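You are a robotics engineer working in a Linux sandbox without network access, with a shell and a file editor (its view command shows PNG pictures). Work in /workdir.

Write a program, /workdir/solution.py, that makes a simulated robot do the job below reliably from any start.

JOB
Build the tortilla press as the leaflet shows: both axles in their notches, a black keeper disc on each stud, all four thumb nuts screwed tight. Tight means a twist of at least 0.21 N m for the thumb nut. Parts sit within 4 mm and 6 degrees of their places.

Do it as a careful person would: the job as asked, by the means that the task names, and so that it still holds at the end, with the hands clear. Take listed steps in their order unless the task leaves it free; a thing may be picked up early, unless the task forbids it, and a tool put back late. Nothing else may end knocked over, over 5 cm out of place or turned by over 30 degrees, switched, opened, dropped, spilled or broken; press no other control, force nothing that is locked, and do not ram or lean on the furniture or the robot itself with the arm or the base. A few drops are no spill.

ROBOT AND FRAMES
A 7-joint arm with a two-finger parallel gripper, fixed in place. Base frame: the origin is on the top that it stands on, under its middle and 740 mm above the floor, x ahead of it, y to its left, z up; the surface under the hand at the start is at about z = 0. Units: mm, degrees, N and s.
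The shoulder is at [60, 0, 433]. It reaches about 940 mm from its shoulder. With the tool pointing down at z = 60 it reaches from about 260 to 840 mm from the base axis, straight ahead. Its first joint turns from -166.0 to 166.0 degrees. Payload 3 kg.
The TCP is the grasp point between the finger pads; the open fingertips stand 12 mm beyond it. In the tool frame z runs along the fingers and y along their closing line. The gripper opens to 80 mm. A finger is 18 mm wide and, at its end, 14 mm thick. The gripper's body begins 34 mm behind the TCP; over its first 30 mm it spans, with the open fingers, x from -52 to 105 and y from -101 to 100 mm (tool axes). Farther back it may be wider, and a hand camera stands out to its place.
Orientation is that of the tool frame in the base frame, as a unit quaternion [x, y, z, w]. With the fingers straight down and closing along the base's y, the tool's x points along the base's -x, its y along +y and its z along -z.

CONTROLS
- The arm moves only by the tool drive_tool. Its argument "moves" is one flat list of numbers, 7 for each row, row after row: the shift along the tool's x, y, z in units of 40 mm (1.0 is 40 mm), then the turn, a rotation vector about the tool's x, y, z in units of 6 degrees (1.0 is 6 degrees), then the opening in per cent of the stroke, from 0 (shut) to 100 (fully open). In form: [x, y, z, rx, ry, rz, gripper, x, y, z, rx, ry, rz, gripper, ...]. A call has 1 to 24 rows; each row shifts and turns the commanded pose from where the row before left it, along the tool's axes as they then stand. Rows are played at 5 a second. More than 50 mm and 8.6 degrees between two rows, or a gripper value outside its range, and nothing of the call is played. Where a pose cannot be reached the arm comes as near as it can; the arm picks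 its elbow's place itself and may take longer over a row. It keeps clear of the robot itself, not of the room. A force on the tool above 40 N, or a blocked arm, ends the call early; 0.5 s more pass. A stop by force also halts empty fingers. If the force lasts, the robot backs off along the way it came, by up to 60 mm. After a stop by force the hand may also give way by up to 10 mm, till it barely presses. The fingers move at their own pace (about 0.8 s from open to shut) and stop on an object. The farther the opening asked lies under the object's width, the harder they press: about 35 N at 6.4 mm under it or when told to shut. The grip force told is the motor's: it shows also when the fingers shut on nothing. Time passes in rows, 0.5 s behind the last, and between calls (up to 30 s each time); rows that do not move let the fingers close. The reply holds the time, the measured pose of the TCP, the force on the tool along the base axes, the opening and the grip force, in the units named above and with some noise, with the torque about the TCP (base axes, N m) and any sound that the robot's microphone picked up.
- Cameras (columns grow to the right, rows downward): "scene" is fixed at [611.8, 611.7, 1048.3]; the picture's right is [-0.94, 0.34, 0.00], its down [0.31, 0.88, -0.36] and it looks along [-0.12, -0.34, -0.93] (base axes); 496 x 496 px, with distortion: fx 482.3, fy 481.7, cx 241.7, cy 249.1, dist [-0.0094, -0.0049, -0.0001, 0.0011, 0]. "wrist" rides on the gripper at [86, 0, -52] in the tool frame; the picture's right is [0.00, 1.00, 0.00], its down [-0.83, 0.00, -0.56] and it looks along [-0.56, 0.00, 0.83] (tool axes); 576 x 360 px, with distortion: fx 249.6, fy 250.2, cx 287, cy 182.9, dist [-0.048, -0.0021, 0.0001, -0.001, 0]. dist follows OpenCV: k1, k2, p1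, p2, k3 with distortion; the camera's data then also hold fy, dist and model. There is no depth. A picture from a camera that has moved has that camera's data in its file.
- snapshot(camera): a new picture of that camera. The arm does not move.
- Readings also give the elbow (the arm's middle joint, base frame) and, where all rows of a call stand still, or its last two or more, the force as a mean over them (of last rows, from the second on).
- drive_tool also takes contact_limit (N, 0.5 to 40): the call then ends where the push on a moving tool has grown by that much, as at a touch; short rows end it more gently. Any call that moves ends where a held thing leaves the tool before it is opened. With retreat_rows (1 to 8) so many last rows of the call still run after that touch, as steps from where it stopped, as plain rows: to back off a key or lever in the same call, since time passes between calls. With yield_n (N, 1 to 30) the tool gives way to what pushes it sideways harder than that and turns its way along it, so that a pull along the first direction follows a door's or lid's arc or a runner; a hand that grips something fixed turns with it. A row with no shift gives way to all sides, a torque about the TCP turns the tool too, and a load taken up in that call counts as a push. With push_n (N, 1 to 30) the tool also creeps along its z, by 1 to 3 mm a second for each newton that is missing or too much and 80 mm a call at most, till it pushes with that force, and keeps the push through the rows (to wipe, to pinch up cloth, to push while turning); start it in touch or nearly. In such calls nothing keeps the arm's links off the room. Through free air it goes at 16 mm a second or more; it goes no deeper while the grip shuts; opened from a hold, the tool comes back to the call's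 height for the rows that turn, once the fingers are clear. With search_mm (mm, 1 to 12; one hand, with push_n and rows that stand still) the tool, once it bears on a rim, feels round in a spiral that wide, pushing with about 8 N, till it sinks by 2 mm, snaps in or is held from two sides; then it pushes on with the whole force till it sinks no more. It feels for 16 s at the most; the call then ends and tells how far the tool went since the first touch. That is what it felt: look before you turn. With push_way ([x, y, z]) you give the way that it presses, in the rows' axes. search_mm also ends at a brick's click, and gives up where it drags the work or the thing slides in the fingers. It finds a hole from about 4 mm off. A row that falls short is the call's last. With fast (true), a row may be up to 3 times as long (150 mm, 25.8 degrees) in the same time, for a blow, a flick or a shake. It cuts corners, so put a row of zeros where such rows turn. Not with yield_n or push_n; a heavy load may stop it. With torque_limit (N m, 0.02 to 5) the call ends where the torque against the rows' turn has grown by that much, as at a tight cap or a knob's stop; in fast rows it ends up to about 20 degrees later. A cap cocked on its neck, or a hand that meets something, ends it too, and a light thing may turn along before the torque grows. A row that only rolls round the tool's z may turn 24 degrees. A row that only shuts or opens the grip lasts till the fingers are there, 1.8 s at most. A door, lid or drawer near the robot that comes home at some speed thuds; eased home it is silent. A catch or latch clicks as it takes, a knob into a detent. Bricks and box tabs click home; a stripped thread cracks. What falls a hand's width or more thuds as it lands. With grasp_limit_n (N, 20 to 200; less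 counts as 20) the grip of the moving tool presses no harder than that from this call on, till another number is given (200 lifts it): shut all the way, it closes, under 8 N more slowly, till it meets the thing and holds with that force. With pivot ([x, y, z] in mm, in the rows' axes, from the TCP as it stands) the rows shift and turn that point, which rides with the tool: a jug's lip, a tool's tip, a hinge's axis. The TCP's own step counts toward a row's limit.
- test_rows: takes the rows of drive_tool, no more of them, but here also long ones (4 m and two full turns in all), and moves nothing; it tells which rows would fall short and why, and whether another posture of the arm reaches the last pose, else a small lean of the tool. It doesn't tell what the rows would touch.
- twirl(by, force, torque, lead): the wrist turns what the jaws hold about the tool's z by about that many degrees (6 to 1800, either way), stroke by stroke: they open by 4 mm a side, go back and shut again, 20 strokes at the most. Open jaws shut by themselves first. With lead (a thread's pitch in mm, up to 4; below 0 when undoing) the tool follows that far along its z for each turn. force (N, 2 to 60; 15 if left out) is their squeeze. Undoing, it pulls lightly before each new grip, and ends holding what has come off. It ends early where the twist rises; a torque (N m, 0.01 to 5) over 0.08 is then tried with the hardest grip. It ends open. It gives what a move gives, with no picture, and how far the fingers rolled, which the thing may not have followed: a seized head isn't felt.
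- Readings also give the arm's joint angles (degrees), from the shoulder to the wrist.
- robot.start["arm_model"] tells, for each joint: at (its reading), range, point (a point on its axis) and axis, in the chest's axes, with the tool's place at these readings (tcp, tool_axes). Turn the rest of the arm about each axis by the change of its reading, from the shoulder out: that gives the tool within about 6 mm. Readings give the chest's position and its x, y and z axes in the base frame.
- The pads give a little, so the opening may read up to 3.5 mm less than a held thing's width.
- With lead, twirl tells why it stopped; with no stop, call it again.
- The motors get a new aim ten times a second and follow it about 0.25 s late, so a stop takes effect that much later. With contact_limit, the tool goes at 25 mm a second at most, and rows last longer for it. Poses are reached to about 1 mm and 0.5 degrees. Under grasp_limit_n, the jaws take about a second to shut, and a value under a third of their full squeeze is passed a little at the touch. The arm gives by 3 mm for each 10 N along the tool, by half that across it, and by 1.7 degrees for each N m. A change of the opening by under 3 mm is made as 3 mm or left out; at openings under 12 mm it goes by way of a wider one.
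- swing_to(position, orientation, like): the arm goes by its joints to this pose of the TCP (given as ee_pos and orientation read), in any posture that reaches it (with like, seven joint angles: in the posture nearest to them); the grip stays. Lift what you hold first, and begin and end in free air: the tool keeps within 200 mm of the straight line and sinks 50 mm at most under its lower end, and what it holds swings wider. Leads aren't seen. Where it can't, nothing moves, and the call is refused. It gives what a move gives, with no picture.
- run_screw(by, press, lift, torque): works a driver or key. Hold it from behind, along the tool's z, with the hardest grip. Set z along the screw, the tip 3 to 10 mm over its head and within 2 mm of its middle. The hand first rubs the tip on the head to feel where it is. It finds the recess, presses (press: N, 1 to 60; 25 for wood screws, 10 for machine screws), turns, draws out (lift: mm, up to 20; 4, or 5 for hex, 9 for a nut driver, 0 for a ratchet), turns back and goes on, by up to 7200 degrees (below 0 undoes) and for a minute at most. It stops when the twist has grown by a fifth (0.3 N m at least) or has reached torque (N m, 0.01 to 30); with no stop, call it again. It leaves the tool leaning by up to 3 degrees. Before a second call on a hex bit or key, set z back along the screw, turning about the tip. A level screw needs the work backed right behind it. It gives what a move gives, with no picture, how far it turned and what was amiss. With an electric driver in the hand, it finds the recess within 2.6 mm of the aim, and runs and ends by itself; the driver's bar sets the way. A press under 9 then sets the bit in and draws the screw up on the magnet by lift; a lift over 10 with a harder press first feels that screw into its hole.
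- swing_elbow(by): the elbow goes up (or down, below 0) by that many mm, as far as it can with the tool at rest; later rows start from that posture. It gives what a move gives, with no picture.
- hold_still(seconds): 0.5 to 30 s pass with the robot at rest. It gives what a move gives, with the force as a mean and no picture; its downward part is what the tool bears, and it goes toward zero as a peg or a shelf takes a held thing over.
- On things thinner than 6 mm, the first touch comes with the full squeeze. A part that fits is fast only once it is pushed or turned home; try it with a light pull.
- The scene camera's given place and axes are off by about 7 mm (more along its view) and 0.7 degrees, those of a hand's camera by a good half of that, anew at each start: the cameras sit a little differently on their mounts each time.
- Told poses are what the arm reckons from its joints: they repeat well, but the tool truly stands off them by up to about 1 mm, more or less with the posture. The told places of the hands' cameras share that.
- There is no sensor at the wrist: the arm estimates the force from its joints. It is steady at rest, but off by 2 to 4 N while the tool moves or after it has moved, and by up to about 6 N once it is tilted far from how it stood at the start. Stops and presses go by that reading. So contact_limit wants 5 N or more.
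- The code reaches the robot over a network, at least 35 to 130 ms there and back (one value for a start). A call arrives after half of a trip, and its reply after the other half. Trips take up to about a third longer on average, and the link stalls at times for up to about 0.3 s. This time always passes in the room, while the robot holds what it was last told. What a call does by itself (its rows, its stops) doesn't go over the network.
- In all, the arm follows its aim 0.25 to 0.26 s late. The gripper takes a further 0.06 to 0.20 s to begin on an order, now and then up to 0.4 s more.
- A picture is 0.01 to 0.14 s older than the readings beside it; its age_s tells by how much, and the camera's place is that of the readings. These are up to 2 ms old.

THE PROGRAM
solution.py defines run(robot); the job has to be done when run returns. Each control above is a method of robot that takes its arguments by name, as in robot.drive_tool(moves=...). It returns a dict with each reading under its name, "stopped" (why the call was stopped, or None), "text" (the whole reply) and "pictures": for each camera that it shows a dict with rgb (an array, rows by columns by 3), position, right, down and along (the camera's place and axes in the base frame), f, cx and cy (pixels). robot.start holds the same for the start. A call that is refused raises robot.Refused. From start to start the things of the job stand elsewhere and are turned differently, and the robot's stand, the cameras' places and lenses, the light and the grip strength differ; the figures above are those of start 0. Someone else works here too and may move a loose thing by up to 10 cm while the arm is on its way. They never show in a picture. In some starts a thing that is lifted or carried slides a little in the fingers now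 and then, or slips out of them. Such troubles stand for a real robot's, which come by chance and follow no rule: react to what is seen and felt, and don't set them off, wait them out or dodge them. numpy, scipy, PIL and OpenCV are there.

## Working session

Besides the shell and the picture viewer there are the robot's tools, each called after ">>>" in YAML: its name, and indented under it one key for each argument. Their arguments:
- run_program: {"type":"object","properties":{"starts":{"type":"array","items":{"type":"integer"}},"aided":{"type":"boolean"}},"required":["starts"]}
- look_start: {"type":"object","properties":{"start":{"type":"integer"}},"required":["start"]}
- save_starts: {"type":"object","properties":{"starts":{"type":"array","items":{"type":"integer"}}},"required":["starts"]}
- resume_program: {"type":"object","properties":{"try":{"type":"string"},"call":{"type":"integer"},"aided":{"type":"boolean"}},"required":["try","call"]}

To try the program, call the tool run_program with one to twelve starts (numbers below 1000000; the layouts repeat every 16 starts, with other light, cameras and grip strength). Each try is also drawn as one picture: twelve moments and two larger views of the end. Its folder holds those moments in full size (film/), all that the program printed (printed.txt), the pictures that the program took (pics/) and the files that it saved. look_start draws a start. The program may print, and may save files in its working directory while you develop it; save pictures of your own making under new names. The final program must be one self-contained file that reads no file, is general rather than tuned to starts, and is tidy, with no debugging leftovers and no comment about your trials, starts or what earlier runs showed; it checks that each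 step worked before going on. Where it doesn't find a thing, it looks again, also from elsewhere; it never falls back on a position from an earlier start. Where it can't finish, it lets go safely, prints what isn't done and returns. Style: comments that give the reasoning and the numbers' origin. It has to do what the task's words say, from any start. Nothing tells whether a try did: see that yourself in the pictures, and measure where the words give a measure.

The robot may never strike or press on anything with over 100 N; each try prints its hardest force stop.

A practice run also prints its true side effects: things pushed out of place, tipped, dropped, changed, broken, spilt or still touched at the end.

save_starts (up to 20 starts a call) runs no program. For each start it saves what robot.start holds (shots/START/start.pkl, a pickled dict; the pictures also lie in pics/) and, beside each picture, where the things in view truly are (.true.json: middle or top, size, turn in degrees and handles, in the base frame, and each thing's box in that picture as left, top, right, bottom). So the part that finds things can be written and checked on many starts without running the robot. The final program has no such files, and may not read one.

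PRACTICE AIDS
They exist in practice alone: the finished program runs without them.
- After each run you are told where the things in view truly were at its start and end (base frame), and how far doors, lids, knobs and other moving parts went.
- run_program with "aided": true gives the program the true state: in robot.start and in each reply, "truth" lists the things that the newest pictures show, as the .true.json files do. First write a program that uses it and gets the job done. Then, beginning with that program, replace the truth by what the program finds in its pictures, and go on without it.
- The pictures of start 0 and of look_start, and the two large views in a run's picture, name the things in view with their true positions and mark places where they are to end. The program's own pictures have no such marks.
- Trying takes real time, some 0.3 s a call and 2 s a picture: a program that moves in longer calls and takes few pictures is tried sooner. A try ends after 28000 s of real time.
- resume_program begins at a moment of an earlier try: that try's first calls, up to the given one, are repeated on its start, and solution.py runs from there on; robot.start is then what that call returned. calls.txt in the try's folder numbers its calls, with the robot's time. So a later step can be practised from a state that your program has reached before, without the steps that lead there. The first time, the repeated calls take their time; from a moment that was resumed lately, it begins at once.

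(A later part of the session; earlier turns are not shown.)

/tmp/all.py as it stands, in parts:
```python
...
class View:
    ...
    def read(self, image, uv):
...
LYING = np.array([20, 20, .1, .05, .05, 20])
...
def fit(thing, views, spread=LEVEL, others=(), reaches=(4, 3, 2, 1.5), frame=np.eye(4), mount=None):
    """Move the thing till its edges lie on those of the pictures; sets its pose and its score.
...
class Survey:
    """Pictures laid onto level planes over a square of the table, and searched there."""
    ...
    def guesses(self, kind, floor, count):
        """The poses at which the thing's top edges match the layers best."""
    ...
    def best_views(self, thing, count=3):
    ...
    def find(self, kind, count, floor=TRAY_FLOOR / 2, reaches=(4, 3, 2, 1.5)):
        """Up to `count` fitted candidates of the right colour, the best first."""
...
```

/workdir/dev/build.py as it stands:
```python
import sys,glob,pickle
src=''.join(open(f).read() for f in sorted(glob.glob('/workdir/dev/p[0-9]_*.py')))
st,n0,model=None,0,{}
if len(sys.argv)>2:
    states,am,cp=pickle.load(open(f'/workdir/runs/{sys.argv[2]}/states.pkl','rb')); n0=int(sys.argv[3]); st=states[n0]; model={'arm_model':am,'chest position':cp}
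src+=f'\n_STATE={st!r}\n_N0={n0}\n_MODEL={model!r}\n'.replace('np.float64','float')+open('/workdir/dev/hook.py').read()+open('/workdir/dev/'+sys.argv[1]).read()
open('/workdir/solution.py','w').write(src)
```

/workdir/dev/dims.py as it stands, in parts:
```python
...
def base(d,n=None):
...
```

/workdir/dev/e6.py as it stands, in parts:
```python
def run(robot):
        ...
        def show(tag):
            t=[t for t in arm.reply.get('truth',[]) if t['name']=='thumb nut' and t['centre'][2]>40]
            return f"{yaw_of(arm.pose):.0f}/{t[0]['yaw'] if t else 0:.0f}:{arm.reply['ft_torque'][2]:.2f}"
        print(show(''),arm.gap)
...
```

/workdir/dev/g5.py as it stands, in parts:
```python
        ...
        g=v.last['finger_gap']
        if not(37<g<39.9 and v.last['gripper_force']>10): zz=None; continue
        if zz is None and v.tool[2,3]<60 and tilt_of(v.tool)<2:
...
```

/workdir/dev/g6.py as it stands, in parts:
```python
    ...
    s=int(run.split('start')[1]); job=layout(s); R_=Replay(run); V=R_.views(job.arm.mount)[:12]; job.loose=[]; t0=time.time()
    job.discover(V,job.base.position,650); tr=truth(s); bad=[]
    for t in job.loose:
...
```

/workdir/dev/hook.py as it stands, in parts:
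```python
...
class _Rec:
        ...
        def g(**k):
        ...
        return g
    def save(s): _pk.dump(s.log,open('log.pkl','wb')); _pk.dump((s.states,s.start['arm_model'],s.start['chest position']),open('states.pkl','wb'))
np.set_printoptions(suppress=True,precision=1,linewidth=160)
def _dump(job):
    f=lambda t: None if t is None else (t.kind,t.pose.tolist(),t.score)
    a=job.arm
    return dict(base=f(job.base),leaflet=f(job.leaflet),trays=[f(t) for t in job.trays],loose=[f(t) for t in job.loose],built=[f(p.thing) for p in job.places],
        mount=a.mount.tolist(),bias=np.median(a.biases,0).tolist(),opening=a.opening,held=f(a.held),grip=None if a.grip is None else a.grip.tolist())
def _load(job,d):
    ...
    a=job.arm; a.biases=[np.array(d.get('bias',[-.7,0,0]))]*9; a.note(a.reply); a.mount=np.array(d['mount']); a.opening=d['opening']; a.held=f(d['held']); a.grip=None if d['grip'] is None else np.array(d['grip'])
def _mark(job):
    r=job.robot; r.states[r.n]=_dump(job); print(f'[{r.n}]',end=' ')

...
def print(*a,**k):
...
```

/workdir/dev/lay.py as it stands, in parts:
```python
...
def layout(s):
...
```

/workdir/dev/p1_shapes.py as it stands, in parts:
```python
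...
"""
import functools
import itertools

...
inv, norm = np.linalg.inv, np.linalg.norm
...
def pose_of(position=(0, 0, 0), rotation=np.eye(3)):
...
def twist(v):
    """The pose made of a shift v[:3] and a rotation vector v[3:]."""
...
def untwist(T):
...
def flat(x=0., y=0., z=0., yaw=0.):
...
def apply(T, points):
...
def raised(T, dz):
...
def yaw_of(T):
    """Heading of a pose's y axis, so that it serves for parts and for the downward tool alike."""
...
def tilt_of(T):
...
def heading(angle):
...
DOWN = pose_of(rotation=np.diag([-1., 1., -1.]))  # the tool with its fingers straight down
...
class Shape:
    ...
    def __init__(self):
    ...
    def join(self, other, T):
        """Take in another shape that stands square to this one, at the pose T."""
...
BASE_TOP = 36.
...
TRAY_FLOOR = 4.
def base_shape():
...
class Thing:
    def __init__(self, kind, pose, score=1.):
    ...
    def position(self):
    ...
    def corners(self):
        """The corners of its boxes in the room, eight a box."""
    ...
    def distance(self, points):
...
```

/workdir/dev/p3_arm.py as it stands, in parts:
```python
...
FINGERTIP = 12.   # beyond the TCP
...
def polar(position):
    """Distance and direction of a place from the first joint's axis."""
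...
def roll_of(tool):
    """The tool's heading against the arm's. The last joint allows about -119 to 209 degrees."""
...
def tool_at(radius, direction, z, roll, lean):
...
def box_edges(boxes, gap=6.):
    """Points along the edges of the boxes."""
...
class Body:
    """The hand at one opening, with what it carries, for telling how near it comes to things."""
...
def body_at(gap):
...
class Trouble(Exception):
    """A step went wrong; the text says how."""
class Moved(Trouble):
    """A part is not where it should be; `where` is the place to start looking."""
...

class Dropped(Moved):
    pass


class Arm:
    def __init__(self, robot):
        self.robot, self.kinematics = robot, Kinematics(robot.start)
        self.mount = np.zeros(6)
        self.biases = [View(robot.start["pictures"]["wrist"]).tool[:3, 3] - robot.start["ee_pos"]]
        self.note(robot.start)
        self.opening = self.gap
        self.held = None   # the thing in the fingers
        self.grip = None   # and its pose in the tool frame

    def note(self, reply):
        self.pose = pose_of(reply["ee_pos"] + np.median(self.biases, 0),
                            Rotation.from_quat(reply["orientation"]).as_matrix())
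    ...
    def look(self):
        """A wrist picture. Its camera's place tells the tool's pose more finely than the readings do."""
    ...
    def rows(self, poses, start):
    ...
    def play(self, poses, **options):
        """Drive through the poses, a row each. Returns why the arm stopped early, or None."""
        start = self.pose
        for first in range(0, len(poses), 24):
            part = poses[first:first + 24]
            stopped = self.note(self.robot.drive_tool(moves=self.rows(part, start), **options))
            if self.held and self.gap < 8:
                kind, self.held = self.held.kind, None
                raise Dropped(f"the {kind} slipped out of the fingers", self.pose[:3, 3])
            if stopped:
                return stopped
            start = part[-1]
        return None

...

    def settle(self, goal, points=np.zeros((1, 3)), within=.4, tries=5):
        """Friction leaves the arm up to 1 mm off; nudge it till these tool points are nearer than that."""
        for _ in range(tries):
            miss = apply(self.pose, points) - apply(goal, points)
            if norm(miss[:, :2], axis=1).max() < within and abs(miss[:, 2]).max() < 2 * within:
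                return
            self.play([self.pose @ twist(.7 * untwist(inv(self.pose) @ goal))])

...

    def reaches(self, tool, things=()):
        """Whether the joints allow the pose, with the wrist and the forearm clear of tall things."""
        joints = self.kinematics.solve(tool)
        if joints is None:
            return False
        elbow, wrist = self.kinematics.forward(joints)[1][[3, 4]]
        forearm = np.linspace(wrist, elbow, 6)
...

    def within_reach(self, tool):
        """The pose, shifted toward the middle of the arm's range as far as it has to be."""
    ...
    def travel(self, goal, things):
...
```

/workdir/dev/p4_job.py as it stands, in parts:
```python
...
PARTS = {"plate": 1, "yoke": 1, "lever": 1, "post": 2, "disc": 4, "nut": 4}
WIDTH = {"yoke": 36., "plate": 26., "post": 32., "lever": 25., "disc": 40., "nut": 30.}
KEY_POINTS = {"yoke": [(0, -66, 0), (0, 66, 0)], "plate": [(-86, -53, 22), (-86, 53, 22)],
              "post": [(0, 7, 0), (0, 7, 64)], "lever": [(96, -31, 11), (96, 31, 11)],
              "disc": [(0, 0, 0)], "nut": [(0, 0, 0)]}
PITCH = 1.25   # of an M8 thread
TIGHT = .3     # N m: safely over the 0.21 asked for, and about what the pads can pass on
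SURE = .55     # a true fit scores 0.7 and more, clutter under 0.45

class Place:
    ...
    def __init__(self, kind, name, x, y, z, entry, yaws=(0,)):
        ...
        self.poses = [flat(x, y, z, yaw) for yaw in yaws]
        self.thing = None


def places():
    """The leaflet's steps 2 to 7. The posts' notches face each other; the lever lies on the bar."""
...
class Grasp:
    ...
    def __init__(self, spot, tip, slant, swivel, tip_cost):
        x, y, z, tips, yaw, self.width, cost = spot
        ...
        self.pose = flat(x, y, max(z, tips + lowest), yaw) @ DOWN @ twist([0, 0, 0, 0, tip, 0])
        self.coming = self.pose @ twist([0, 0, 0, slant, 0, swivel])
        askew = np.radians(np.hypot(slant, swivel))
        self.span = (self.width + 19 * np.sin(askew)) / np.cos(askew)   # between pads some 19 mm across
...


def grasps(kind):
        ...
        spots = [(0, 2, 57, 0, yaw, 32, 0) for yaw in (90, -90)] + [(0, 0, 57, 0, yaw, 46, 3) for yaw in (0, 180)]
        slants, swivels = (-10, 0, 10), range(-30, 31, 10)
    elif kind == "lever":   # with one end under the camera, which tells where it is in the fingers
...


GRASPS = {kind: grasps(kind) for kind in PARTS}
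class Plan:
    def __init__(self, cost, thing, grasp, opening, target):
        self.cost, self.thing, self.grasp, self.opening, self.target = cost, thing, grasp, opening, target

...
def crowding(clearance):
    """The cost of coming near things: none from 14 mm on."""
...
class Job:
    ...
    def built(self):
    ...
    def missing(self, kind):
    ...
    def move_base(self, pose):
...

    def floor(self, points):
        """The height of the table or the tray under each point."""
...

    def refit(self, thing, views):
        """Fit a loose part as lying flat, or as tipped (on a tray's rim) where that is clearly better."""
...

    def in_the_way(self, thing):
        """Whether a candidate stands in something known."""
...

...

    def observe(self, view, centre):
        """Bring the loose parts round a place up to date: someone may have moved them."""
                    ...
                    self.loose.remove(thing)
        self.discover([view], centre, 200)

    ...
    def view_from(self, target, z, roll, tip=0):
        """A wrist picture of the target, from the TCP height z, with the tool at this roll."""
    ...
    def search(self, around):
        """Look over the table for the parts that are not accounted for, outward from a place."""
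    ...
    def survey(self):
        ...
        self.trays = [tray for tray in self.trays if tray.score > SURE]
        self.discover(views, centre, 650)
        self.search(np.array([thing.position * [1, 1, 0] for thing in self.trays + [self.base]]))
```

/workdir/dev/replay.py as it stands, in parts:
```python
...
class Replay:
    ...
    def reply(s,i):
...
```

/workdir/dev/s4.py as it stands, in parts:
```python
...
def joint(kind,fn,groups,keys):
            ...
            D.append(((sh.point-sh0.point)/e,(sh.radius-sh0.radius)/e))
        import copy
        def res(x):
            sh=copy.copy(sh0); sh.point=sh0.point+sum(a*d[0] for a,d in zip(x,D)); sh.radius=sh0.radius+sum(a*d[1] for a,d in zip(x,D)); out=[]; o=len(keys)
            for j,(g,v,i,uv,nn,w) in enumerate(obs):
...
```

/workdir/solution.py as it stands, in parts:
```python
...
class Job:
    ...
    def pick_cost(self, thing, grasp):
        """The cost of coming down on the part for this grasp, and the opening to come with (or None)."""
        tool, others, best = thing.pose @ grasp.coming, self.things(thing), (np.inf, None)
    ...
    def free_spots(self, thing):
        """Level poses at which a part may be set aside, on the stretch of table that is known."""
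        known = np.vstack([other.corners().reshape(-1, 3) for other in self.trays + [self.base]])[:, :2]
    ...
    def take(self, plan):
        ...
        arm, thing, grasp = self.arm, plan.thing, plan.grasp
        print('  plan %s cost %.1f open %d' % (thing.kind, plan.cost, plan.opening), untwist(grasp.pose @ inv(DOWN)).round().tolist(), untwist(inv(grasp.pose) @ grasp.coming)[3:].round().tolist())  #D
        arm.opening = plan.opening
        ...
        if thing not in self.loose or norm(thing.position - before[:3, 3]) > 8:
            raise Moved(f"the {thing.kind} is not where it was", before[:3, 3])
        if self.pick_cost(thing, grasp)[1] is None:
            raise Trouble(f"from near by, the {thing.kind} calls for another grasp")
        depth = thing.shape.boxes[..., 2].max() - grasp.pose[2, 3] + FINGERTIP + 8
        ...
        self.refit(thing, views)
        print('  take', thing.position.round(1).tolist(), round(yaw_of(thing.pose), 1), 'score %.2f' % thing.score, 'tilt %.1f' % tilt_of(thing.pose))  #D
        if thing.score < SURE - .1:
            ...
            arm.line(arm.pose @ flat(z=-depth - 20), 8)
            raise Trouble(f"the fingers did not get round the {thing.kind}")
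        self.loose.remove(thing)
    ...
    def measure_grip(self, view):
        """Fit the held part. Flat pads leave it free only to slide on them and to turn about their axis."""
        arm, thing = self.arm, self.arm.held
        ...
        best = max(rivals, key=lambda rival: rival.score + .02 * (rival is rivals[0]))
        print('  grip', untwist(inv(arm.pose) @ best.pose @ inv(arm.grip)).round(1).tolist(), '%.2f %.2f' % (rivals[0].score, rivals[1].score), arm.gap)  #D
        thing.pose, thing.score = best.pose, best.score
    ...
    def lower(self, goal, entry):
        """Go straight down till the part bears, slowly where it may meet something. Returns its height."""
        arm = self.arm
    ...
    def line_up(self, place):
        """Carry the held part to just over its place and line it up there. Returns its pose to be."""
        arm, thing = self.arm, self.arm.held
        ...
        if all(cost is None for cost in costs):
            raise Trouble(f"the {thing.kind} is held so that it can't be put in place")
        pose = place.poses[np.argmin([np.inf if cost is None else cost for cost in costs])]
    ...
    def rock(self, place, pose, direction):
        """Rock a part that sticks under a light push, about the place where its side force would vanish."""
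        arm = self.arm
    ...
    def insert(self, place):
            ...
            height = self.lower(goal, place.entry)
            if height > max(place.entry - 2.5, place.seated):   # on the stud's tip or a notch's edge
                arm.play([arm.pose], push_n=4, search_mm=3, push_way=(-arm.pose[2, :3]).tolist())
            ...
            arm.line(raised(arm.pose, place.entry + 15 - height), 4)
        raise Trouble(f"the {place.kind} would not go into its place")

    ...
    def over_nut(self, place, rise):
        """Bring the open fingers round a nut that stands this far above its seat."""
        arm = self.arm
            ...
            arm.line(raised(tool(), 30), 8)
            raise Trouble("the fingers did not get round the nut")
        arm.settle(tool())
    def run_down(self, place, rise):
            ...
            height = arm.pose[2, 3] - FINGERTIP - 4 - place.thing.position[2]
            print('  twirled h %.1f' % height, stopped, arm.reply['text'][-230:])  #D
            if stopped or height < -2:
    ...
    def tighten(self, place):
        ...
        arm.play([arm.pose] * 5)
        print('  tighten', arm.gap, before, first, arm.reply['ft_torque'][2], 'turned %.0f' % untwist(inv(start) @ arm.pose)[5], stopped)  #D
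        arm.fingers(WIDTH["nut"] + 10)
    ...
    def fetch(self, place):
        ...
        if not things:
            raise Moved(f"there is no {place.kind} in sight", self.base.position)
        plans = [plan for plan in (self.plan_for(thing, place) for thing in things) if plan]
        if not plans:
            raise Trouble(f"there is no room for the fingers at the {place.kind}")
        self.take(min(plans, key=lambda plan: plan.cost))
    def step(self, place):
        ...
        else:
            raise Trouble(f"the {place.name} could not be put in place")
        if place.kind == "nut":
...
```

```bash
cd /workdir/dev; cp p5_pick.py old_p5.txt; cat > p5_pick.py <<'E'

    # ---- choosing a grasp

    def goal_cost(self, goal, width, entry):
        """What speaks against letting go of a part with the tool at this pose; infinite if it can't be."""
        things = self.things()
        if not all(self.arm.reaches(T, things) for T in (goal, raised(goal, entry + 25))):
            return np.inf
        clearance = body_at(round(width + 6)).clearance(goal, things)
        return np.inf if clearance < 0 else crowding(clearance) / 2 + abs(roll_of(goal) - 45) / 100

    def pick_cost(self, thing, grasp):
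        """The cost of coming down on the part for this grasp, and the opening to come with (or None)."""
        tool, others, best = thing.pose @ grasp.coming, self.things(thing), (np.inf, None)
        for play, cost in ((10, 0), (6, 4)):
            body = body_at(round(grasp.span + play))
            tips = apply(tool, body.points[body.points[:, 2] > 0])
            if (tips[:, 2] - self.floor(tips, press=False)).min() < .3:
                break
            clearance = body.clearance(tool, others)
            if clearance >= .5:
                clearance = min(clearance, *(body.clearance(tool @ flat(z=-back), others) for back in (12, 30)))
            if clearance >= .5 and cost + crowding(clearance) < best[0]:
                best = cost + crowding(clearance), round(grasp.span + play)
            if not -2 < clearance < 8:   # a narrower opening would make no difference
                break
        if best[1] is None or not all(self.arm.reaches(T, others) for T in (tool, raised(tool, 25))):
            return np.inf, None
        return best[0] + 15 * sum(norm(untwist(inv(failed) @ tool)) < 12 for failed in self.failed), best[1]

    def plan(self, thing, targets, entry=0, limit=np.inf):
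        """The best way to take the thing to one of the target poses; None if all cost more than the limit."""
        best, goals = None, {}
        for grasp in GRASPS[thing.kind]:
            if grasp.cost >= limit:
                break
            cost, opening = self.pick_cost(thing, grasp)
            cost += grasp.cost
            for target in targets:
                if cost >= limit:
                    break
                key = ((target @ grasp.pose).round(1) + 0.).tobytes()
                if key not in goals:
                    goals[key] = self.goal_cost(target @ grasp.pose, grasp.width, entry)
                if cost + goals[key] < limit:
                    limit = cost + goals[key]
                    best = Plan(limit, thing, grasp, opening)
        return best

    def plan_for(self, things, place):
        """The best way to bring any of the things to the place, or None."""
        best, targets = None, [self.base.pose @ pose for pose in place.poses]
        for thing in things:
            best = self.plan(thing, targets, place.entry, best.cost if best else np.inf) or best
        return best

    def free_spots(self, thing):
        """Level poses at which a part may be set aside, on the stretch of table that is known."""
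        known = np.vstack([other.corners().reshape(-1, 3) for other in self.trays + [self.base]])[:, :2]
        hull = cv2.convexHull(known.astype(np.float32))
        spots = np.array([(x, y, 0.) for x, y in itertools.product(*map(np.arange, known.min(0), known.max(0), (15, 15)))
                          if cv2.pointPolygonTest(hull, (x, y), True) > 20 and 300 < polar(np.array([x, y]))[0] < 780])
        spots[:, 2] = self.floor(spots, press=False)
        # Low things need only leave room for the fingers, high ones for the hand's body as well.
        room = np.min([other.distance(spots + [0, 0, 4]) - (50 if other.corners()[..., 2].max() > 40 else 0)
                       for other in self.things(thing)], 0)
        chosen = []
        for i in np.argsort(-room):
            if len(chosen) < 3 and all(norm(spots[i] - spot) > 80 for spot in chosen):
                chosen.append(spots[i])
        poses = [flat(*spot, yaw) for spot in chosen for yaw in range(0, 360, 45)]
        points = box_edges(thing.shape.boxes) + [0, 0, 2]
        return [pose for pose in poses if all(other.distance(apply(pose, points)).min() > 4 for other in self.things(thing))]

    # ---- taking a part

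    def grasp(self, plan):
        """Look at the part from near by, come down on it and shut the fingers."""
        arm, thing, grasp = self.arm, plan.thing, plan.grasp
        print('  plan %s cost %.1f open %d' % (thing.kind, plan.cost, plan.opening), untwist(grasp.pose @ inv(DOWN)).round().tolist(), untwist(inv(grasp.pose) @ grasp.coming)[3:].round().tolist())  #D
        arm.opening = plan.opening
        arm.travel(arm.within_reach(plan.tool() @ flat(z=-75)), self.things())
        views = [arm.look()]
        moved = Moved(f"the {thing.kind} is not where it was", thing.position)
        self.observe(views[0], thing.position)
        if thing not in self.loose or norm(thing.position - moved.where) > 8:
            raise moved
        if self.pick_cost(thing, grasp)[1] is None:
            raise Trouble(f"from near by, the {thing.kind} calls for another grasp")
        depth = thing.corners()[..., 2].max() - plan.tool()[2, 3] + FINGERTIP + 8
        arm.line(plan.tool() @ flat(z=-depth), 8, 1, contact_limit=12)
        views.append(arm.look())
        self.refit(thing, views)
        last = Thing(thing.kind, thing.pose)   # the earlier picture alone would vouch for a part that has gone since
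        fit(last, views[1:], np.ones(6), self.things(thing), (2, 1.5))
        print('  take', thing.position.round(1).tolist(), round(yaw_of(thing.pose), 1), 'score %.2f last %.2f' % (thing.score, last.score), 'tilt %.1f' % tilt_of(thing.pose))  #D
        if last.score < .35:
            self.loose.remove(thing)
            arm.line(arm.pose @ flat(z=-30))
            raise moved
        tool = plan.tool()
        arm.settle(tool @ flat(z=-depth), within=.7)
        arm.line(tool, 3, 1, contact_limit=8)
        short = -untwist(inv(tool) @ arm.pose)[2]
        if short < 2.5:
            arm.fingers(0)
        print('  gap', arm.gap, arm.reply['gripper_force'], untwist(inv(tool) @ arm.pose).round(1).tolist())  #D
        if short >= 2.5 or not grasp.width - 4.5 < arm.gap < grasp.span + 2:
            self.failed.append(tool)
            arm.fingers(plan.opening)
            arm.line(arm.pose @ flat(z=-depth - 20), 8)
            raise Trouble(f"the fingers did not get round the {thing.kind}")
        self.loose.remove(thing)
        arm.held, arm.squared = thing, inv(grasp.pose)
        arm.grip = inv(twist(untwist(inv(tool) @ arm.pose) * SLIDING)) @ arm.squared

    def take(self, plan):
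        self.grasp(plan)
        self.arm.line(raised(self.arm.pose, 25), 6, 1, contact_limit=25)

    def draw_near(self, plan):
        """At the end of the arm's reach the fingers get only a slanted hold: slide the part nearer, if there is room."""
        arm, thing = self.arm, plan.thing
        way = -heading(polar(thing.position)[1])
        points = apply(thing.pose, box_edges(thing.shape.boxes) + [0, 0, 1])
        free = 0
        while free < 70 and all(other.distance(points + (free + 5) * way).min() > 3 for other in self.things(thing)):
            free += 5
        if free < 15 or polar(thing.position)[0] < 700:
            return False
        self.grasp(plan)
        arm.grip = inv(arm.pose) @ thing.pose   # it stays level while it lies there
        arm.line(flat(*free * way) @ arm.pose, 4, 1, contact_limit=20)
        self.loose.append(self.let_go())
        return True

    def measure_grip(self, view):
        """Fit the held part. Flat pads leave it free only to slide on them and to turn about their axis."""
        arm, thing = self.arm, self.arm.held
        expected = twist(untwist(arm.grip @ inv(arm.squared)) * SLIDING) @ arm.squared
        slips = [twist([x, 0, z, 0, turn, 0]) for turn in (0, 8, -8, 16, -16, 25, -25, 35, -35)
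                 for x, z in ((0, 0), (0, 5), (6, 0), (-6, 0))]
        tries = [(expected, (4, 3, 2, 1.5, 1.5))] + [(slip @ expected, (16, 12, 8, 6, 4, 3, 2, 1.5, 1.5)) for slip in slips]
        thing.score = -1.
        for k, (grip, reaches) in enumerate(tries):
            rival = Thing(thing.kind, arm.pose @ grip)
            fit(rival, [view], np.array([5, .5, 5, 1, 8, 1]), (), reaches, frame=inv(grip))
            if rival.score > thing.score + .03:
                thing.pose, thing.score = rival.pose, rival.score
            if k and thing.score > .62:
                break
        print('  grip', untwist(inv(arm.pose) @ thing.pose @ inv(arm.grip)).round(1).tolist(), '%.2f' % thing.score, k, arm.gap)  #D
        if thing.score > .45:
            arm.grip = inv(arm.pose) @ thing.pose
        return thing.score > .45

    # ---- setting it down

    def lower(self, goal, entry):
        """Go straight down till the part bears, slowly where it may meet something. Returns its height."""
        arm = self.arm
        height = arm.pose[2, 3] - goal[2, 3]
        start = raised(arm.pose, -height)
        heights = [height]
        while heights[-1] > -3:
            heights.append(heights[-1] - (3 if 9 < heights[-1] < entry - 5 else .8))
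        arm.play([raised(start, h) for h in heights[1:]], contact_limit=6)
        print('  lowered', untwist(inv(goal) @ arm.pose).round(1).tolist(), 'h %.1f' % (arm.pose[2, 3] - goal[2, 3]), arm.reply['force'])  #D
        return arm.pose[2, 3] - goal[2, 3]

    def let_go(self):
        arm, thing = self.arm, self.arm.held
        thing.pose, arm.held = arm.pose @ arm.grip, None
        arm.fingers(min(80, arm.gap + 8))
        arm.line(arm.pose @ flat(z=-25), 8)
        return thing

    def set_aside(self):
        """Put the held part down where there is most room; it is a loose part again."""
        arm = self.arm
        self.measure_grip(arm.look())
        goals = [spot @ inv(arm.grip) for spot in self.free_spots(arm.held)]
        if not goals:
            raise Trouble(f"there is no room to put the {arm.held.kind} down")
        goal = min(goals, key=lambda goal: self.goal_cost(goal, arm.gap + 2, 0))
        arm.travel(raised(goal, 40), self.things())
        if not arm.line(raised(goal, 8), 4, contact_limit=8):
            self.lower(goal, 0)
        self.loose.append(self.let_go())

    def press(self, but=None):
        """The base with what is built on it, as one thing."""
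        press = Thing("base", self.base.pose)
        press.shape = base_shape()
        for thing in self.built():
            if thing is not but:
                press.shape.join(thing.shape, inv(self.base.pose) @ thing.pose)
        return press

    def measure_base(self, view, but=None):
        """The arm is up to 1 mm off its told pose and the base may slide, so it is fitted anew from here."""
        hiding = [thing for thing in (self.arm.held, but) if thing]
        near, wide = self.press(but), self.press(but)
        fit(near, [view], np.array([2, 2, .7, .05, .05, 1]), hiding, (5, 3, 2, 1.5, 1.5))
        fit(wide, [view], np.array([10, 10, .7, .05, .05, 5]), hiding, (16, 12, 8, 5, 3, 2, 1.5, 1.5))
        seen = wide if wide.score > near.score + .05 else near
        print('  base', untwist(inv(self.base.pose) @ seen.pose).round(1).tolist(), '%.2f %.2f' % (near.score, wide.score))  #D
        if seen.score > .4:
            self.move_base(seen.pose)
        return seen.score > .4

    def refind_base(self):
        """Look for the base from above, where a near look has not shown it."""
        centre = self.base.position
        for roll in (0, 100):
            view = self.view_from(centre, 280, roll)
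            survey = Survey([view], centre[:2] - 160, centre[:2] + 160)
            rivals = [self.press() for _ in range(9)]
            for rival, (pose, yaw) in zip(rivals[1:], itertools.product(survey.guesses("base", 0., 4), (0, 180))):
                rival.pose = pose @ flat(yaw=yaw)
            for rival in rivals:
                fit(rival, [view], LYING, [thing for thing in [self.arm.held] if thing], (8, 5, 3, 2, 1.5))
            seen = max(rivals, key=lambda rival: rival.score)
            print('  refound', untwist(inv(self.base.pose) @ seen.pose).round(1).tolist(), '%.2f' % seen.score)  #D
            if seen.score > .5:
                return self.move_base(seen.pose)
        raise Trouble("the press base is not to be seen")

    def aim(self, pose):
        return self.base.pose @ pose @ inv(self.arm.grip)

    def line_up(self, place):
        """Carry the held part to just over its place and line it up there. Returns its pose to be."""
        arm, thing = self.arm, self.arm.held
        self.measure_grip(arm.look())
        costs = [self.goal_cost(self.aim(pose), arm.gap + 2, place.entry) for pose in place.poses]
        if min(costs) == np.inf:
            raise Trouble(f"the {thing.kind} is held so that it can't be put in place")
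        pose = place.poses[np.argmin(costs)]
        for attempt in range(2):
            arm.travel(raised(self.aim(pose), place.entry + 20), self.things())
            arm.play([arm.pose])
            view = arm.look()
            if not self.measure_grip(view):
                raise Trouble(f"it can't be seen how the {thing.kind} lies in the fingers")
            if self.measure_base(view) or attempt:
                break
            self.refind_base()
        points = np.array(KEY_POINTS[thing.kind], float)
        for _ in range(4):   # until a last look shows that the part has not slid on the way
            over, before = raised(self.aim(pose), place.entry + 3), apply(arm.grip, points)
            touched = arm.line(over, 4, 1, contact_limit=8) or arm.settle(over, before)
            if touched:
                arm.line(raised(arm.pose, 8), 4)
            self.measure_grip(arm.look())
            if not touched and abs(apply(arm.grip, points) - before).max() < .7:
                break
        return pose

    def rock(self, place, pose, direction, width):
        """Rock a part that sticks under a light push, about the place where its side force would vanish."""
        arm = self.arm
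        axis = self.base.pose @ pose @ pose_of(np.mean(KEY_POINTS[place.kind], 0))
        here = flat(*np.array(arm.reply["force"]) * [.2, .2, 0]) @ arm.pose   # the arm gives 0.15 mm/N sideways
        yaw = 2 if place.kind == "post" else .7
        way = [axis @ flat(*width * np.sin(6 * np.pi * t) * heading(direction + 90 * t), yaw * np.sin(2 * np.pi * t))
               @ inv(axis) @ here for t in np.arange(1, 25) / 24]
        arm.play(way, push_n=4, push_way=(-arm.pose[2, :3]).tolist())

    def insert(self, place):
        """Set the held part into its place and let go. Returns how far above its seat it stands."""
        arm = self.arm
        for _ in range(3):
            pose = self.line_up(place)
            _mark(self)  #D
            goal = self.aim(pose)
            height = self.lower(goal, place.entry)
            if height > place.entry - 1.5:   # on the stud's tip or a notch's edge
                arm.play([arm.pose], push_n=4, search_mm=3, push_way=(-arm.pose[2, :3]).tolist())
                print('  felt', arm.reply['stopped'][:60], untwist(inv(goal) @ arm.pose).round(1).tolist())  #D
            for k, width in enumerate((1.5, 2, 2.5, None) if arm.held.shape.drum else (2.5, 2.5, 2.5, None)):
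                height = arm.pose[2, 3] - goal[2, 3]
                if height < place.seated:
                    place.thing = self.let_go()
                    place.thing.pose = self.base.pose @ (place.poses[0] if place.thing.shape.drum else pose)
                    return height
                if width is None or height > place.entry - 1.5:
                    break
                self.rock(place, pose, 70 * k - 45, width)
                print('  rocked', untwist(inv(goal) @ arm.pose).round(1).tolist(), arm.reply['force'])  #D
            arm.line(raised(arm.pose, place.entry + 15 - height), 4)
        raise Trouble(f"the {place.kind} would not go into its place")

    def inspect(self, place, rise=0.):
        """Look at a built part, from other sides too if need be. Returns it as seen, or None.

        A round part is bound to its stud, which makes its height tell from one picture.
        """
        arm, best = self.arm, None
        spread = np.array([.5, .5, 5, 2, 2, 1] if place.thing.shape.drum else [3.] * 6)
        arm.line(arm.within_reach(raised(arm.pose, 45)), 20, 1)
        for roll in (None, 0, 120):
            view = arm.look() if roll is None else self.view_from(place.thing.position, 220, roll)
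            self.measure_base(view, place.thing)
            for dz in {0., rise, place.entry / 3, place.entry * 2 / 3}:
                seen = Thing(place.kind, raised(place.thing.pose, dz))
                fit(seen, [view], spread, self.things(place.thing), (6, 4, 3, 2, 1.5, 1.5))
                if seen.score > (best.score if best else .45) and norm((seen.position - place.thing.position)[:2]) < 6:
                    best = seen
            print('  placed', best and untwist(inv(place.thing.pose) @ best.pose).round(1).tolist(), best and '%.2f' % best.score)  #D
            if best and (place.holds(best) or best.score > .7):
                break
        return best

    # ---- the nuts

    def over_nut(self, place, rise):
        """Bring the open fingers round a nut that stands this far above its seat."""
        arm = self.arm
        arm.opening = WIDTH["nut"] + 10
        roll = min((0, 40, -40, 80), key=lambda roll: round(self.goal_cost(
            tool_at(*polar(place.thing.position), place.thing.position[2] + 16, roll, np.zeros(3)), 40, 20) / 20, 0))

        def tool():   # the fingertips stay 4 mm above the disc
            return tool_at(*polar(place.thing.position), place.thing.position[2] + rise + 4 + FINGERTIP, roll, np.zeros(3))

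        for attempt in range(2):
            arm.travel(raised(tool(), 45), self.things())
            arm.play([arm.pose])
            if self.measure_base(arm.look(), place.thing if rise else None) or attempt:
                break
            self.refind_base()
        arm.line(raised(tool(), 16), 8, 1)
        arm.settle(raised(tool(), 16))
        if arm.line(tool(), 2, 1, contact_limit=8):
            arm.line(raised(tool(), 30), 8)
            raise Trouble("the fingers did not get round the nut")
        arm.settle(tool())

    def run_down(self, place, rise):
        """Twirl a nut down its thread till the twist rises. Returns whether it did."""
        arm = self.arm
        self.over_nut(place, rise)
        for _ in range(4):   # a call makes about three turns, and the nut needs six or seven
            stopped = arm.note(self.robot.twirl(by=1800, lead=PITCH, torque=SNUG))
            arm.opening = arm.gap
            height = arm.pose[2, 3] - FINGERTIP - 4 - place.thing.position[2]
            print('  twirled h %.1f' % height, stopped, arm.reply.get('fingers rolled'), arm.reply.get('strokes'))  #D
            if stopped or height < -1.5:
                break
        arm.line(raised(arm.pose, 30), 8)
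        return bool(stopped) and "twist" in stopped

    def tighten(self, place):
        """The arm tells torques only to 0.2 N m, so the pads serve as a slipping clutch instead."""
        arm = self.arm
        self.over_nut(place, 0)
        arm.fingers(0, grasp_limit_n=CLUTCH)
        if abs(arm.gap - WIDTH["nut"]) < 4:
            start = arm.pose
            stopped = arm.play([start @ flat(yaw=3 * k) for k in range(1, 16)], torque_limit=.6)
            print('  tighten', arm.gap, arm.reply['gripper_force'], arm.reply['ft_torque'][2], 'turned %.0f' % untwist(inv(start) @ arm.pose)[5], stopped)  #D
            place.done = True
        arm.fingers(WIDTH["nut"] + 10, grasp_limit_n=200)
        arm.line(raised(arm.pose, 30), 8)

    # ---- the order of things

    def make_room(self, thing):
        """Set aside a loose part that keeps the fingers off this one. Returns whether there was one."""
        for other in sorted(self.loose, key=lambda other: other.distance(thing.position[None])[0]):
            if other is not thing and other.distance(thing.position[None])[0] < 120:
                self.loose.remove(other)
                helps = self.plan(thing, self.free_spots(thing))
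                self.loose.append(other)
                plan = helps and self.plan(other, self.free_spots(other))
                if plan:
                    self.take(plan)
                    self.set_aside()
                    return True
        return False

    def fetch(self, place):
        """Take a part for this place into the fingers, by way of a better spot if it lies badly."""
        for _ in range(4):
            things = [thing for thing in self.loose if thing.kind == place.kind]
            if not things:
                raise Moved(f"there is no {place.kind} in sight", self.base.position)
            plan = self.plan_for(things, place)
            if plan and plan.grasp.slant > 12 and self.draw_near(plan):
                continue
            cost = plan.cost if plan else np.inf
            detour = cost > AWKWARD and self.plan(things[0], self.free_spots(things[0]), limit=cost - 15)
            if detour:
                self.take(detour)
                self.set_aside()
            elif plan:
                return self.take(plan)
            elif not self.make_room(things[0]):
                self.loose.remove(things[0])   # it may have been seen wrongly
                raise Moved(f"there is no room for the fingers at the {place.kind}", things[0].position)
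        raise Trouble(f"the {place.kind} could not be brought within good reach")

    def clear_round_press(self):
        """Discs and nuts that the built press would hem in are moved to a free spot beforehand."""
        later = copy.copy(self)
        later.loose, later.places = [thing for thing in self.loose if thing.shape.drum], places()
        for place in later.places[:5]:
            place.thing = Thing(place.kind, self.base.pose @ place.poses[0])
        for thing in later.loose:
            spots = self.free_spots(thing)
            plan = later.plan(thing, spots)
            cost = plan.cost if plan else np.inf
            plan = cost > AWKWARD and thing in self.loose and self.plan(thing, spots, limit=cost - 12)
            if plan:
                print('  early', thing.kind, thing.position.round().tolist(), '%.0f' % cost)  #D
                self.take(plan)
                self.set_aside()

    def put(self, place):
        self.fetch(place)
        place.rise = self.insert(place)

    def check(self, place):
        """See that a part sits in its place, with a nut run down first; if not, it is a loose part again."""
        snug = place.kind != "nut" or self.run_down(place, place.rise)
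        seen = self.inspect(place, place.rise)
        if seen and place.holds(seen) and snug:
            place.done = place.kind != "nut"
            place.sits = True
        elif seen and place.kind == "nut":
            place.rise = max(0., seen.position[2] - place.thing.position[2])
            raise Trouble("the nut is not down on its disc yet")
        else:
            where, place.thing = place.thing.position, None
            self.loose += [seen] if seen else []
            raise Moved(f"the {place.kind} does not sit in its place", where)

    def persist(self, action, finished, tries=10):
        """Repeat an action till it has worked, looking for parts that were moved or dropped in between."""
        lost = None
        for _ in range(tries):
            _mark(self)  #D
            if finished():
                return
            try:
                if self.arm.held:
                    self.set_aside()
                if lost is not None:
                    self.arm.fingers(60)
                    self.search(lost[None] * [1, 1, 0])
                    lost = None
                action()
            except Trouble as trouble:
                print("   ", trouble)
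                lost = trouble.where if isinstance(trouble, Moved) else lost

    def build(self):
        cleared = []
        if not self.built():  #D
         self.persist(lambda: cleared.append(self.clear_round_press()), lambda: cleared, 4)
        for place in self.places:
            print(place.name)
            self.persist(lambda: self.check(place) if place.thing else self.put(place), lambda: place.sits, 14)
            if not place.sits:
                raise Trouble(f"the {place.name} could not be put in place")
        for place in self.places:
            self.persist(lambda: self.tighten(place), lambda: place.done, 4)

    def withdraw(self):
        """Put down whatever is held and take the hand clear."""
        arm = self.arm
        if arm.held:
            self.persist(lambda: None, lambda: not arm.held, 4)
        arm.line(arm.within_reach(raised(arm.pose, 40)), 8, contact_limit=15)
        arm.travel(arm.within_reach(raised(arm.pose, max(0, 280 - arm.pose[2, 3]))), self.things())
E
python - <<'E'
s=open('p4_job.py').read()
s=s.replace('''TIGHT = .3     # N m: safely over the 0.21 asked for, and about what the pads can pass on
''','''SNUG = .25     # N m: over the 0.21 asked for, and within what even a weak grip passes on
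CLUTCH = 36.   # N: with this squeeze the pads slip on a nut at about 0.4 N m
AWKWARD = 30.  # the cost of a grasp from which on a detour is worth its while
SLIDING = np.array([1, 0, 1, 0, 1, 0])   # the tool's axes along and about which a part can slip on flat pads
''')
s=s.replace('''        self.thing = None


def places''','''        self.thing, self.rise = None, 0.   # the part that was put there, and how far above its seat
        self.sits = self.done = False

    def holds(self, seen):
        """Whether a part, as seen, is well within the 4 mm and 6 degrees that are allowed."""
        off = untwist(inv(self.thing.pose) @ seen.pose)
        return norm(off[:3]) < (1.8 if self.kind == "nut" else 3.2) and norm(off[3:]) < 5


def places''')
s=s.replace('''    def __init__(self, cost, thing, grasp, opening, target):
        self.cost, self.thing, self.grasp, self.opening, self.target = cost, thing, grasp, opening, target''','''    def __init__(self, cost, thing, grasp, opening):
        self.cost, self.thing, self.grasp, self.opening = cost, thing, grasp, opening''')
s=s.replace("        self.coming = self.pose @ twist([0, 0, 0, slant, 0, swivel])\n","        self.coming, self.slant = self.pose @ twist([0, 0, 0, slant, 0, swivel]), abs(slant)\n")
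s=s.replace("slants, swivels = (-10, 0, 10), range(-30, 31, 10)","slants, swivels = range(-20, 21, 5), range(-30, 31, 10)")
old=s[s.index('    def floor(self, points):'):s.index('    def refit(')]
new='''    def floor(self, points, press=True):
        """The height of the table, the tray or the press under each point."""
        heights = np.zeros(len(points))
        for tray in self.trays:
            heights[(abs(apply(inv(tray.pose), points)[:, :2]) < [150, 160]).all(1)] = TRAY_FLOOR
        for thing in [self.base] + self.built() if press else []:
            local = apply(inv(thing.pose), points)[:, :2]
            for low, high in thing.shape.boxes:
                if (high - low)[:2].min() > 20:   # nothing comes to rest on a stud or an axle
                    under = ((local > low[:2]) & (local < high[:2])).all(1)
                    heights[under] = np.maximum(heights[under], thing.position[2] + high[2])
        return heights

'''
s=s.replace(old,new)
old=s[s.index('    def in_the_way('):s.index('    def observe(')]
new='''    def plausible(self, thing, views):
        """A candidate has to be within reach, seen sharply enough, and must not stand in something known."""
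        middle = apply(thing.pose, thing.shape.boxes.mean(1))
        grain = min(view.grain(thing.position) for view in views)
        return (thing.score > SURE and 150 < polar(thing.position)[0] < 1000 and grain < (2.6 if thing.shape.drum else 6)
                and all(other.distance(middle).min() > 3 for other in self.things() if other.kind != "tray"))

    def discover(self, views, centre, reach):
        """Search a square of the table for the parts that are not accounted for; one that fell may lie on the press."""
        survey = Survey(views, centre[:2] - reach, centre[:2] + reach, self.things())
        floors = [TRAY_FLOOR / 2]
        if self.arm.drops and abs(centre - self.base.position)[:2].max() < reach + 100:
            floors += [BASE_TOP] + [place.poses[0][2, 3] + place.thing.shape.face[0, 2] for place in self.places[:2] if place.thing]
        for floor, kind in itertools.product(floors, PARTS):
            if self.missing(kind) > 0:
                for thing in survey.find(kind, self.missing(kind) + 4, floor):
                    near = survey.best_views(thing)
                    if thing.score > SURE - .2 and near and abs(self.floor(thing.position[None])[0] - floor) < 10:
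                        self.refit(thing, near)
                        if self.missing(kind) > 0 and self.plausible(thing, near):
                            self.loose.append(thing)
                            survey.others.append(thing)
                            survey.layers.clear()

'''
s=s.replace(old,new)
open('p4_job.py','w').write(s)
s=open('p3_arm.py').read()
s=s.replace('''        self.grip = None   # and its pose in the tool frame
''','''        self.grip = None   # and its pose in the tool frame
        self.squared = None   # that pose as it was planned
        self.drops = 0
''')
s=s.replace('''            if self.held and self.gap < 8:
                kind, self.held = self.held.kind, None
''','''            if stopped: print('  stop', stopped[:100], self.gap) if 'grew' not in stopped and 'sank' not in stopped else 0  #D
            if self.held and self.gap < 8:
                kind, self.held, self.drops = self.held.kind, None, self.drops + 1
''').replace('raise Dropped(','raise Moved(').replace('''class Dropped(Moved):
    pass


''','')
old=s[s.index('    def settle('):s.index('    def reaches(')]
new='''    def settle(self, goal, points=np.zeros((1, 3)), within=.4):
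        """Friction leaves the arm up to 1 mm off; nudge it till these tool points are nearer than that."""
        for _ in range(5):
            miss = apply(self.pose, points) - apply(goal, points)
            if norm(miss[:, :2], axis=1).max() < within and abs(miss[:, 2]).max() < 2 * within:
                break
            stopped = self.line(self.pose @ twist(.7 * untwist(inv(self.pose) @ goal)), 4, contact_limit=12)
            if stopped:
                return stopped
        return None

    def fingers(self, opening, **options):
        self.opening = opening
        self.note(self.robot.drive_tool(moves=self.rows([self.pose] * 2, self.pose), **options))

'''
s=s.replace(old,new)
open('p3_arm.py','w').write(s)
s=open('p1_shapes.py').read().replace('import functools\n','import copy\nimport functools\n'); open('p1_shapes.py','w').write(s)
s=open('hook.py').read()
s=s.replace("grip=None if a.grip is None else a.grip.tolist())","grip=None if a.grip is None else a.grip.tolist(),squared=None if a.squared is None else a.squared.tolist(),drops=a.drops,flags=[(float(p.rise),bool(p.sits),bool(p.done)) for p in job.places])")
s=s.replace("def _mark(job):","    a.squared=np.array(d['squared']) if d.get('squared') else a.grip; a.drops=d.get('drops',0)\n    for p,f in zip(job.places,d.get('flags',[])): p.rise,p.sits,p.done=f\ndef _mark(job):")
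s=s.replace("    def save(s):","    def save(s):")
open('hook.py','w').write(s)
E
cat > e4.py <<'E'
def run(robot):
    rec=_Rec(robot); rec.quiet=True
    try:
        job=Job(rec)
        if _STATE: _load(job,_STATE)
        else: job.survey()
        try: job.build()
        except Trouble as e: print('GAVE UP',e)
        job.withdraw()
        if not all(p.done for p in job.places): print('GAVE UP',[p.name for p in job.places if not p.done])
    except Trouble as e: print('GAVE UP',e)
    finally: rec.save()
E
cat > f1.py <<'E'
from lay import *
_mark=lambda j:0
for s in map(int,sys.argv[1:]):
    job=layout(s); out=[]; t0=time.time()
    for t in job.loose:
        if tilt_of(t.pose)<5 or t.kind=='lever': t.pose=flat(*t.position[:2],job.floor(t.position[None])[0],yaw_of(t.pose))
    def desc(p):
        c=Body(p.opening).clearance(p.tool(),job.things(p.thing))
        return f'{p.thing.kind}{p.cost:.0f}'+(f'(c{c:.0f})' if c<6 else '')+''.join(f'{n}{v:.0f}' for n,v in zip('tsw',(tilt_of(p.grasp.pose),*untwist(inv(p.grasp.pose)@p.grasp.coming)[[3,5]])) if abs(v)>1)+('L' if p.grasp.width>45 else '')
    a=job.arm
    def grasp(p):
        out.append(desc(p)); job.loose.remove(p.thing); a.held=p.thing; a.grip=inv(p.grasp.pose); a.gap=p.grasp.width; a.pose=p.tool()
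    def line(goal,*x,**k): a.pose=goal
    def aside():
        goals=[spot @ inv(a.grip) for spot in job.free_spots(a.held)]; g=min(goals, key=lambda goal: job.goal_cost(goal, a.gap + 2, 0))
        a.held.pose=g@a.grip; out.append(f'->{a.held.position[:2].round().astype(int).tolist()}'); job.loose.append(a.held); a.held=None
    job.grasp=grasp; a.line=line; a.fingers=lambda *x,**k:out.append('drag'); job.set_aside=aside
    job.clear_round_press(); out.append('|')
    for place in job.places:
        try: job.fetch(place)
        except Trouble as e: out.append(f'**{e}**')
        a.held=None; place.thing=Thing(place.kind,job.base.pose@place.poses[0])
    print(s,' '.join(out),'%.0fs'%(time.time()-t0),flush=True)
E
python f1.py 0 1 2 3 4 5 6 7 > /tmp/o1 2>&1 & timeout 570 python f1.py 8 9 10 11 12 13 14 15; wait; cat /tmp/o1
```

```text
8 | yoke11s-10L plate11s20 drag plate1 post4 post8t10 lever6 disc5 disc5 disc3 disc3 nut6 nut6 nut6 nut8 9s
9 | yoke13t20L plate13s25 drag plate3s5 post3 post4 lever7 disc4 disc4 disc2 disc20(c1) nut6 nut6 nut8 nut12 13s
10 | yoke10t10L plate12t30s-5 post3 post15s20 lever1 disc4 disc4 disc8 disc12t20 nut6 nut6 nut11t10 nut11t10 13s
  early disc [407.0, 241.0, 0.0] 45
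11 disc6t10 ->[172, 477] | yoke14t10s10L plate18t20s25 drag plate5s10 post7L post9s-10 lever2 disc4 disc4 disc2 disc2 nut6 nut8 nut16t20 nut25(c2)t10 19s
12 | yoke10t10L plate13t40 post3 post18s-20 lever7 disc4 disc4 disc8t10 disc15(c6)t10 nut6 nut6 nut6 nut8 12s
13 | yoke8L plate5t10s5 post3 post7t20 lever7 disc4 disc4 disc3 disc7t10 nut6 nut6 nut8 nut14(c5) 10s
14 | yoke7L plate18t20s-25 drag plate6s10 post4 post10t20 lever8t30 disc5 disc5 disc3 disc8t10 nut6 nut6 nut6 nut6 14s
15 | yoke8L plate6t20 post4 post12L lever7 disc4 disc4 disc2 disc4 nut6 nut6 nut7 nut14(c5) 9s
0 | yoke8L plate8t10s10 post3 post5t10 lever7 disc4 disc4 disc2 disc12(c4) nut6 nut6 nut6 nut6 10s
1 | yoke8L plate10t20s-10 post3 post4 lever1 disc4 disc4 disc2 disc7t10 nut6 nut6 nut10 nut10 9s
2 | yoke8L plate23t20s25 drag plate8t10s10 post3 post4 lever7 disc4 disc4 disc3 disc3 nut6 nut6 nut6 nut10 12s
3 | yoke8L plate18t20s25 drag plate5s10 post6t10 post3 lever7 disc4 disc4 disc2 disc22(c2) nut6 nut6 nut6 nut18(c3) 16s
4 | yoke8L plate8t10s10 post3 post23(c4)t10s5w-10L ->[139, 419] post3 lever7 disc4 disc4 disc2 disc14(c6)t10 nut6 nut6 nut8 nut51(c2)t40 20s
5 | yoke8L plate21t30s25 drag plate8s15 post3 post7t10 lever7 disc4 disc4 disc3 disc8t10 nut6 nut6 nut6 nut7 12s
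6 | yoke8L plate13t10s20 drag plate3s5 post3 post6s-5 lever7 disc4 disc4 disc2 disc3 nut6 nut6 nut6 nut27t40 12s
7 | yoke8L plate8t20s5 post7L post6s5 lever2 disc4 disc4 disc2 disc7 nut6 nut6 nut6 nut8 9s
```

```bash
cd /workdir/dev; python - <<'E'
s=open('p4_job.py').read()
s=s.replace('''    def discover(self, views, centre, reach):
        """Search a square of the table for the parts that are not accounted for; one that fell may lie on the press."""
        survey = Survey(views, centre[:2] - reach, centre[:2] + reach, self.things())
        floors = [TRAY_FLOOR / 2]
        if self.arm.drops and abs(centre - self.base.position)[:2].max() < reach + 100:
''','''    def discover(self, views, low, high):
        """Search a patch of the table for the parts that are not accounted for; one that fell may lie on the press."""
        survey = Survey(views, low, high, self.things())
        floors = [TRAY_FLOOR / 2]
        if self.arm.drops and (low - 100 < self.base.position[:2]).all() and (self.base.position[:2] < high + 100).all():
''').replace("self.discover([view], centre, 200)","self.discover([view], centre[:2] - 200, centre[:2] + 200)").replace("        self.discover(views, centre, 650)\n","        self.discover(views, self.bench().min(0) - 150, self.bench().max(0) + 150)\n")
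s=s.replace('''    def floor(self, points''','''    def bench(self):
        """The corners of the stretch of table that is known to be there: what the trays and the base stand on."""
        corners = np.vstack([thing.corners().reshape(-1, 3) for thing in self.trays + [self.base]])
        return cv2.convexHull(corners[:, :2].astype(np.float32))[:, 0]

    def floor(self, points''')
open('p4_job.py','w').write(s)
s=open('p5_pick.py').read()
old=s[s.index('        known = np.vstack([other.corners()'):s.index('        chosen = []')]
new='''        bench = self.bench()
        spots = np.array([(x, y, 0.) for x, y in itertools.product(*map(np.arange, bench.min(0), bench.max(0), (15, 15)))])
        inside = np.array([cv2.pointPolygonTest(bench, (x, y), True) if 300 < polar(np.array([x, y]))[0] < 780 else 0
                           for x, y, _ in spots])
        spots, inside = spots[inside > 20], inside[inside > 20]
        spots[:, 2] = self.floor(spots, press=False)
        # Low things need only leave room for the fingers, high ones for the hand's body as well.
        room = np.min([other.distance(spots + [0, 0, 4]) - (50 if other.corners()[..., 2].max() > 40 else 0)
                       for other in self.things(thing)], 0) + np.minimum(inside, 100) / 5
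'''
s=s.replace(old,new); open('p5_pick.py','w').write(s)
s=open('g6.py').read().replace("job.discover(V,job.base.position,650)","job.discover(V,job.bench().min(0)-150,job.bench().max(0)+150)"); open('g6.py','w').write(s)
E
python g6.py 018_start4 018_start11 018_start7 > /tmp/o1 & python f1.py 4 11; wait; cat /tmp/o1; python build.py e4.py; python -c "import ast;ast.parse(open('/workdir/solution.py').read())"; python -m pyflakes /workdir/solution.py 2>&1 | head
```

```text
4 | yoke8L plate8t10s10 post3 post23(c4)t10s5w-10L ->[139, 419] post3 lever7 disc4 disc4 disc2 disc14(c6)t10 nut6 nut6 nut8 nut51(c2)t40 20s
  early disc [407.0, 241.0, 0.0] 45
11 disc6t10 ->[172, 477] | yoke14t10s10L plate18t20s25 drag plate5s10 post7L post9s-10 lever2 disc4 disc4 disc2 disc2 nut6 nut8 nut16t20 nut25(c2)t10 18s
018_start4 {'nut': 1} [] disc [0.89, 0.88, 0.89, 0.86] 10s 235 MB
018_start11 {'disc': 1, 'nut': 1} [] disc [0.88, 0.85, 0.84] 11s 251 MB
018_start7 {'nut': 1} [('lever', [370.0, -24.0, 4.0], 0.67)] disc [0.9, 0.89, 0.76, 0.74] 10s 258 MB
python3.13: No module named pyflakes
```

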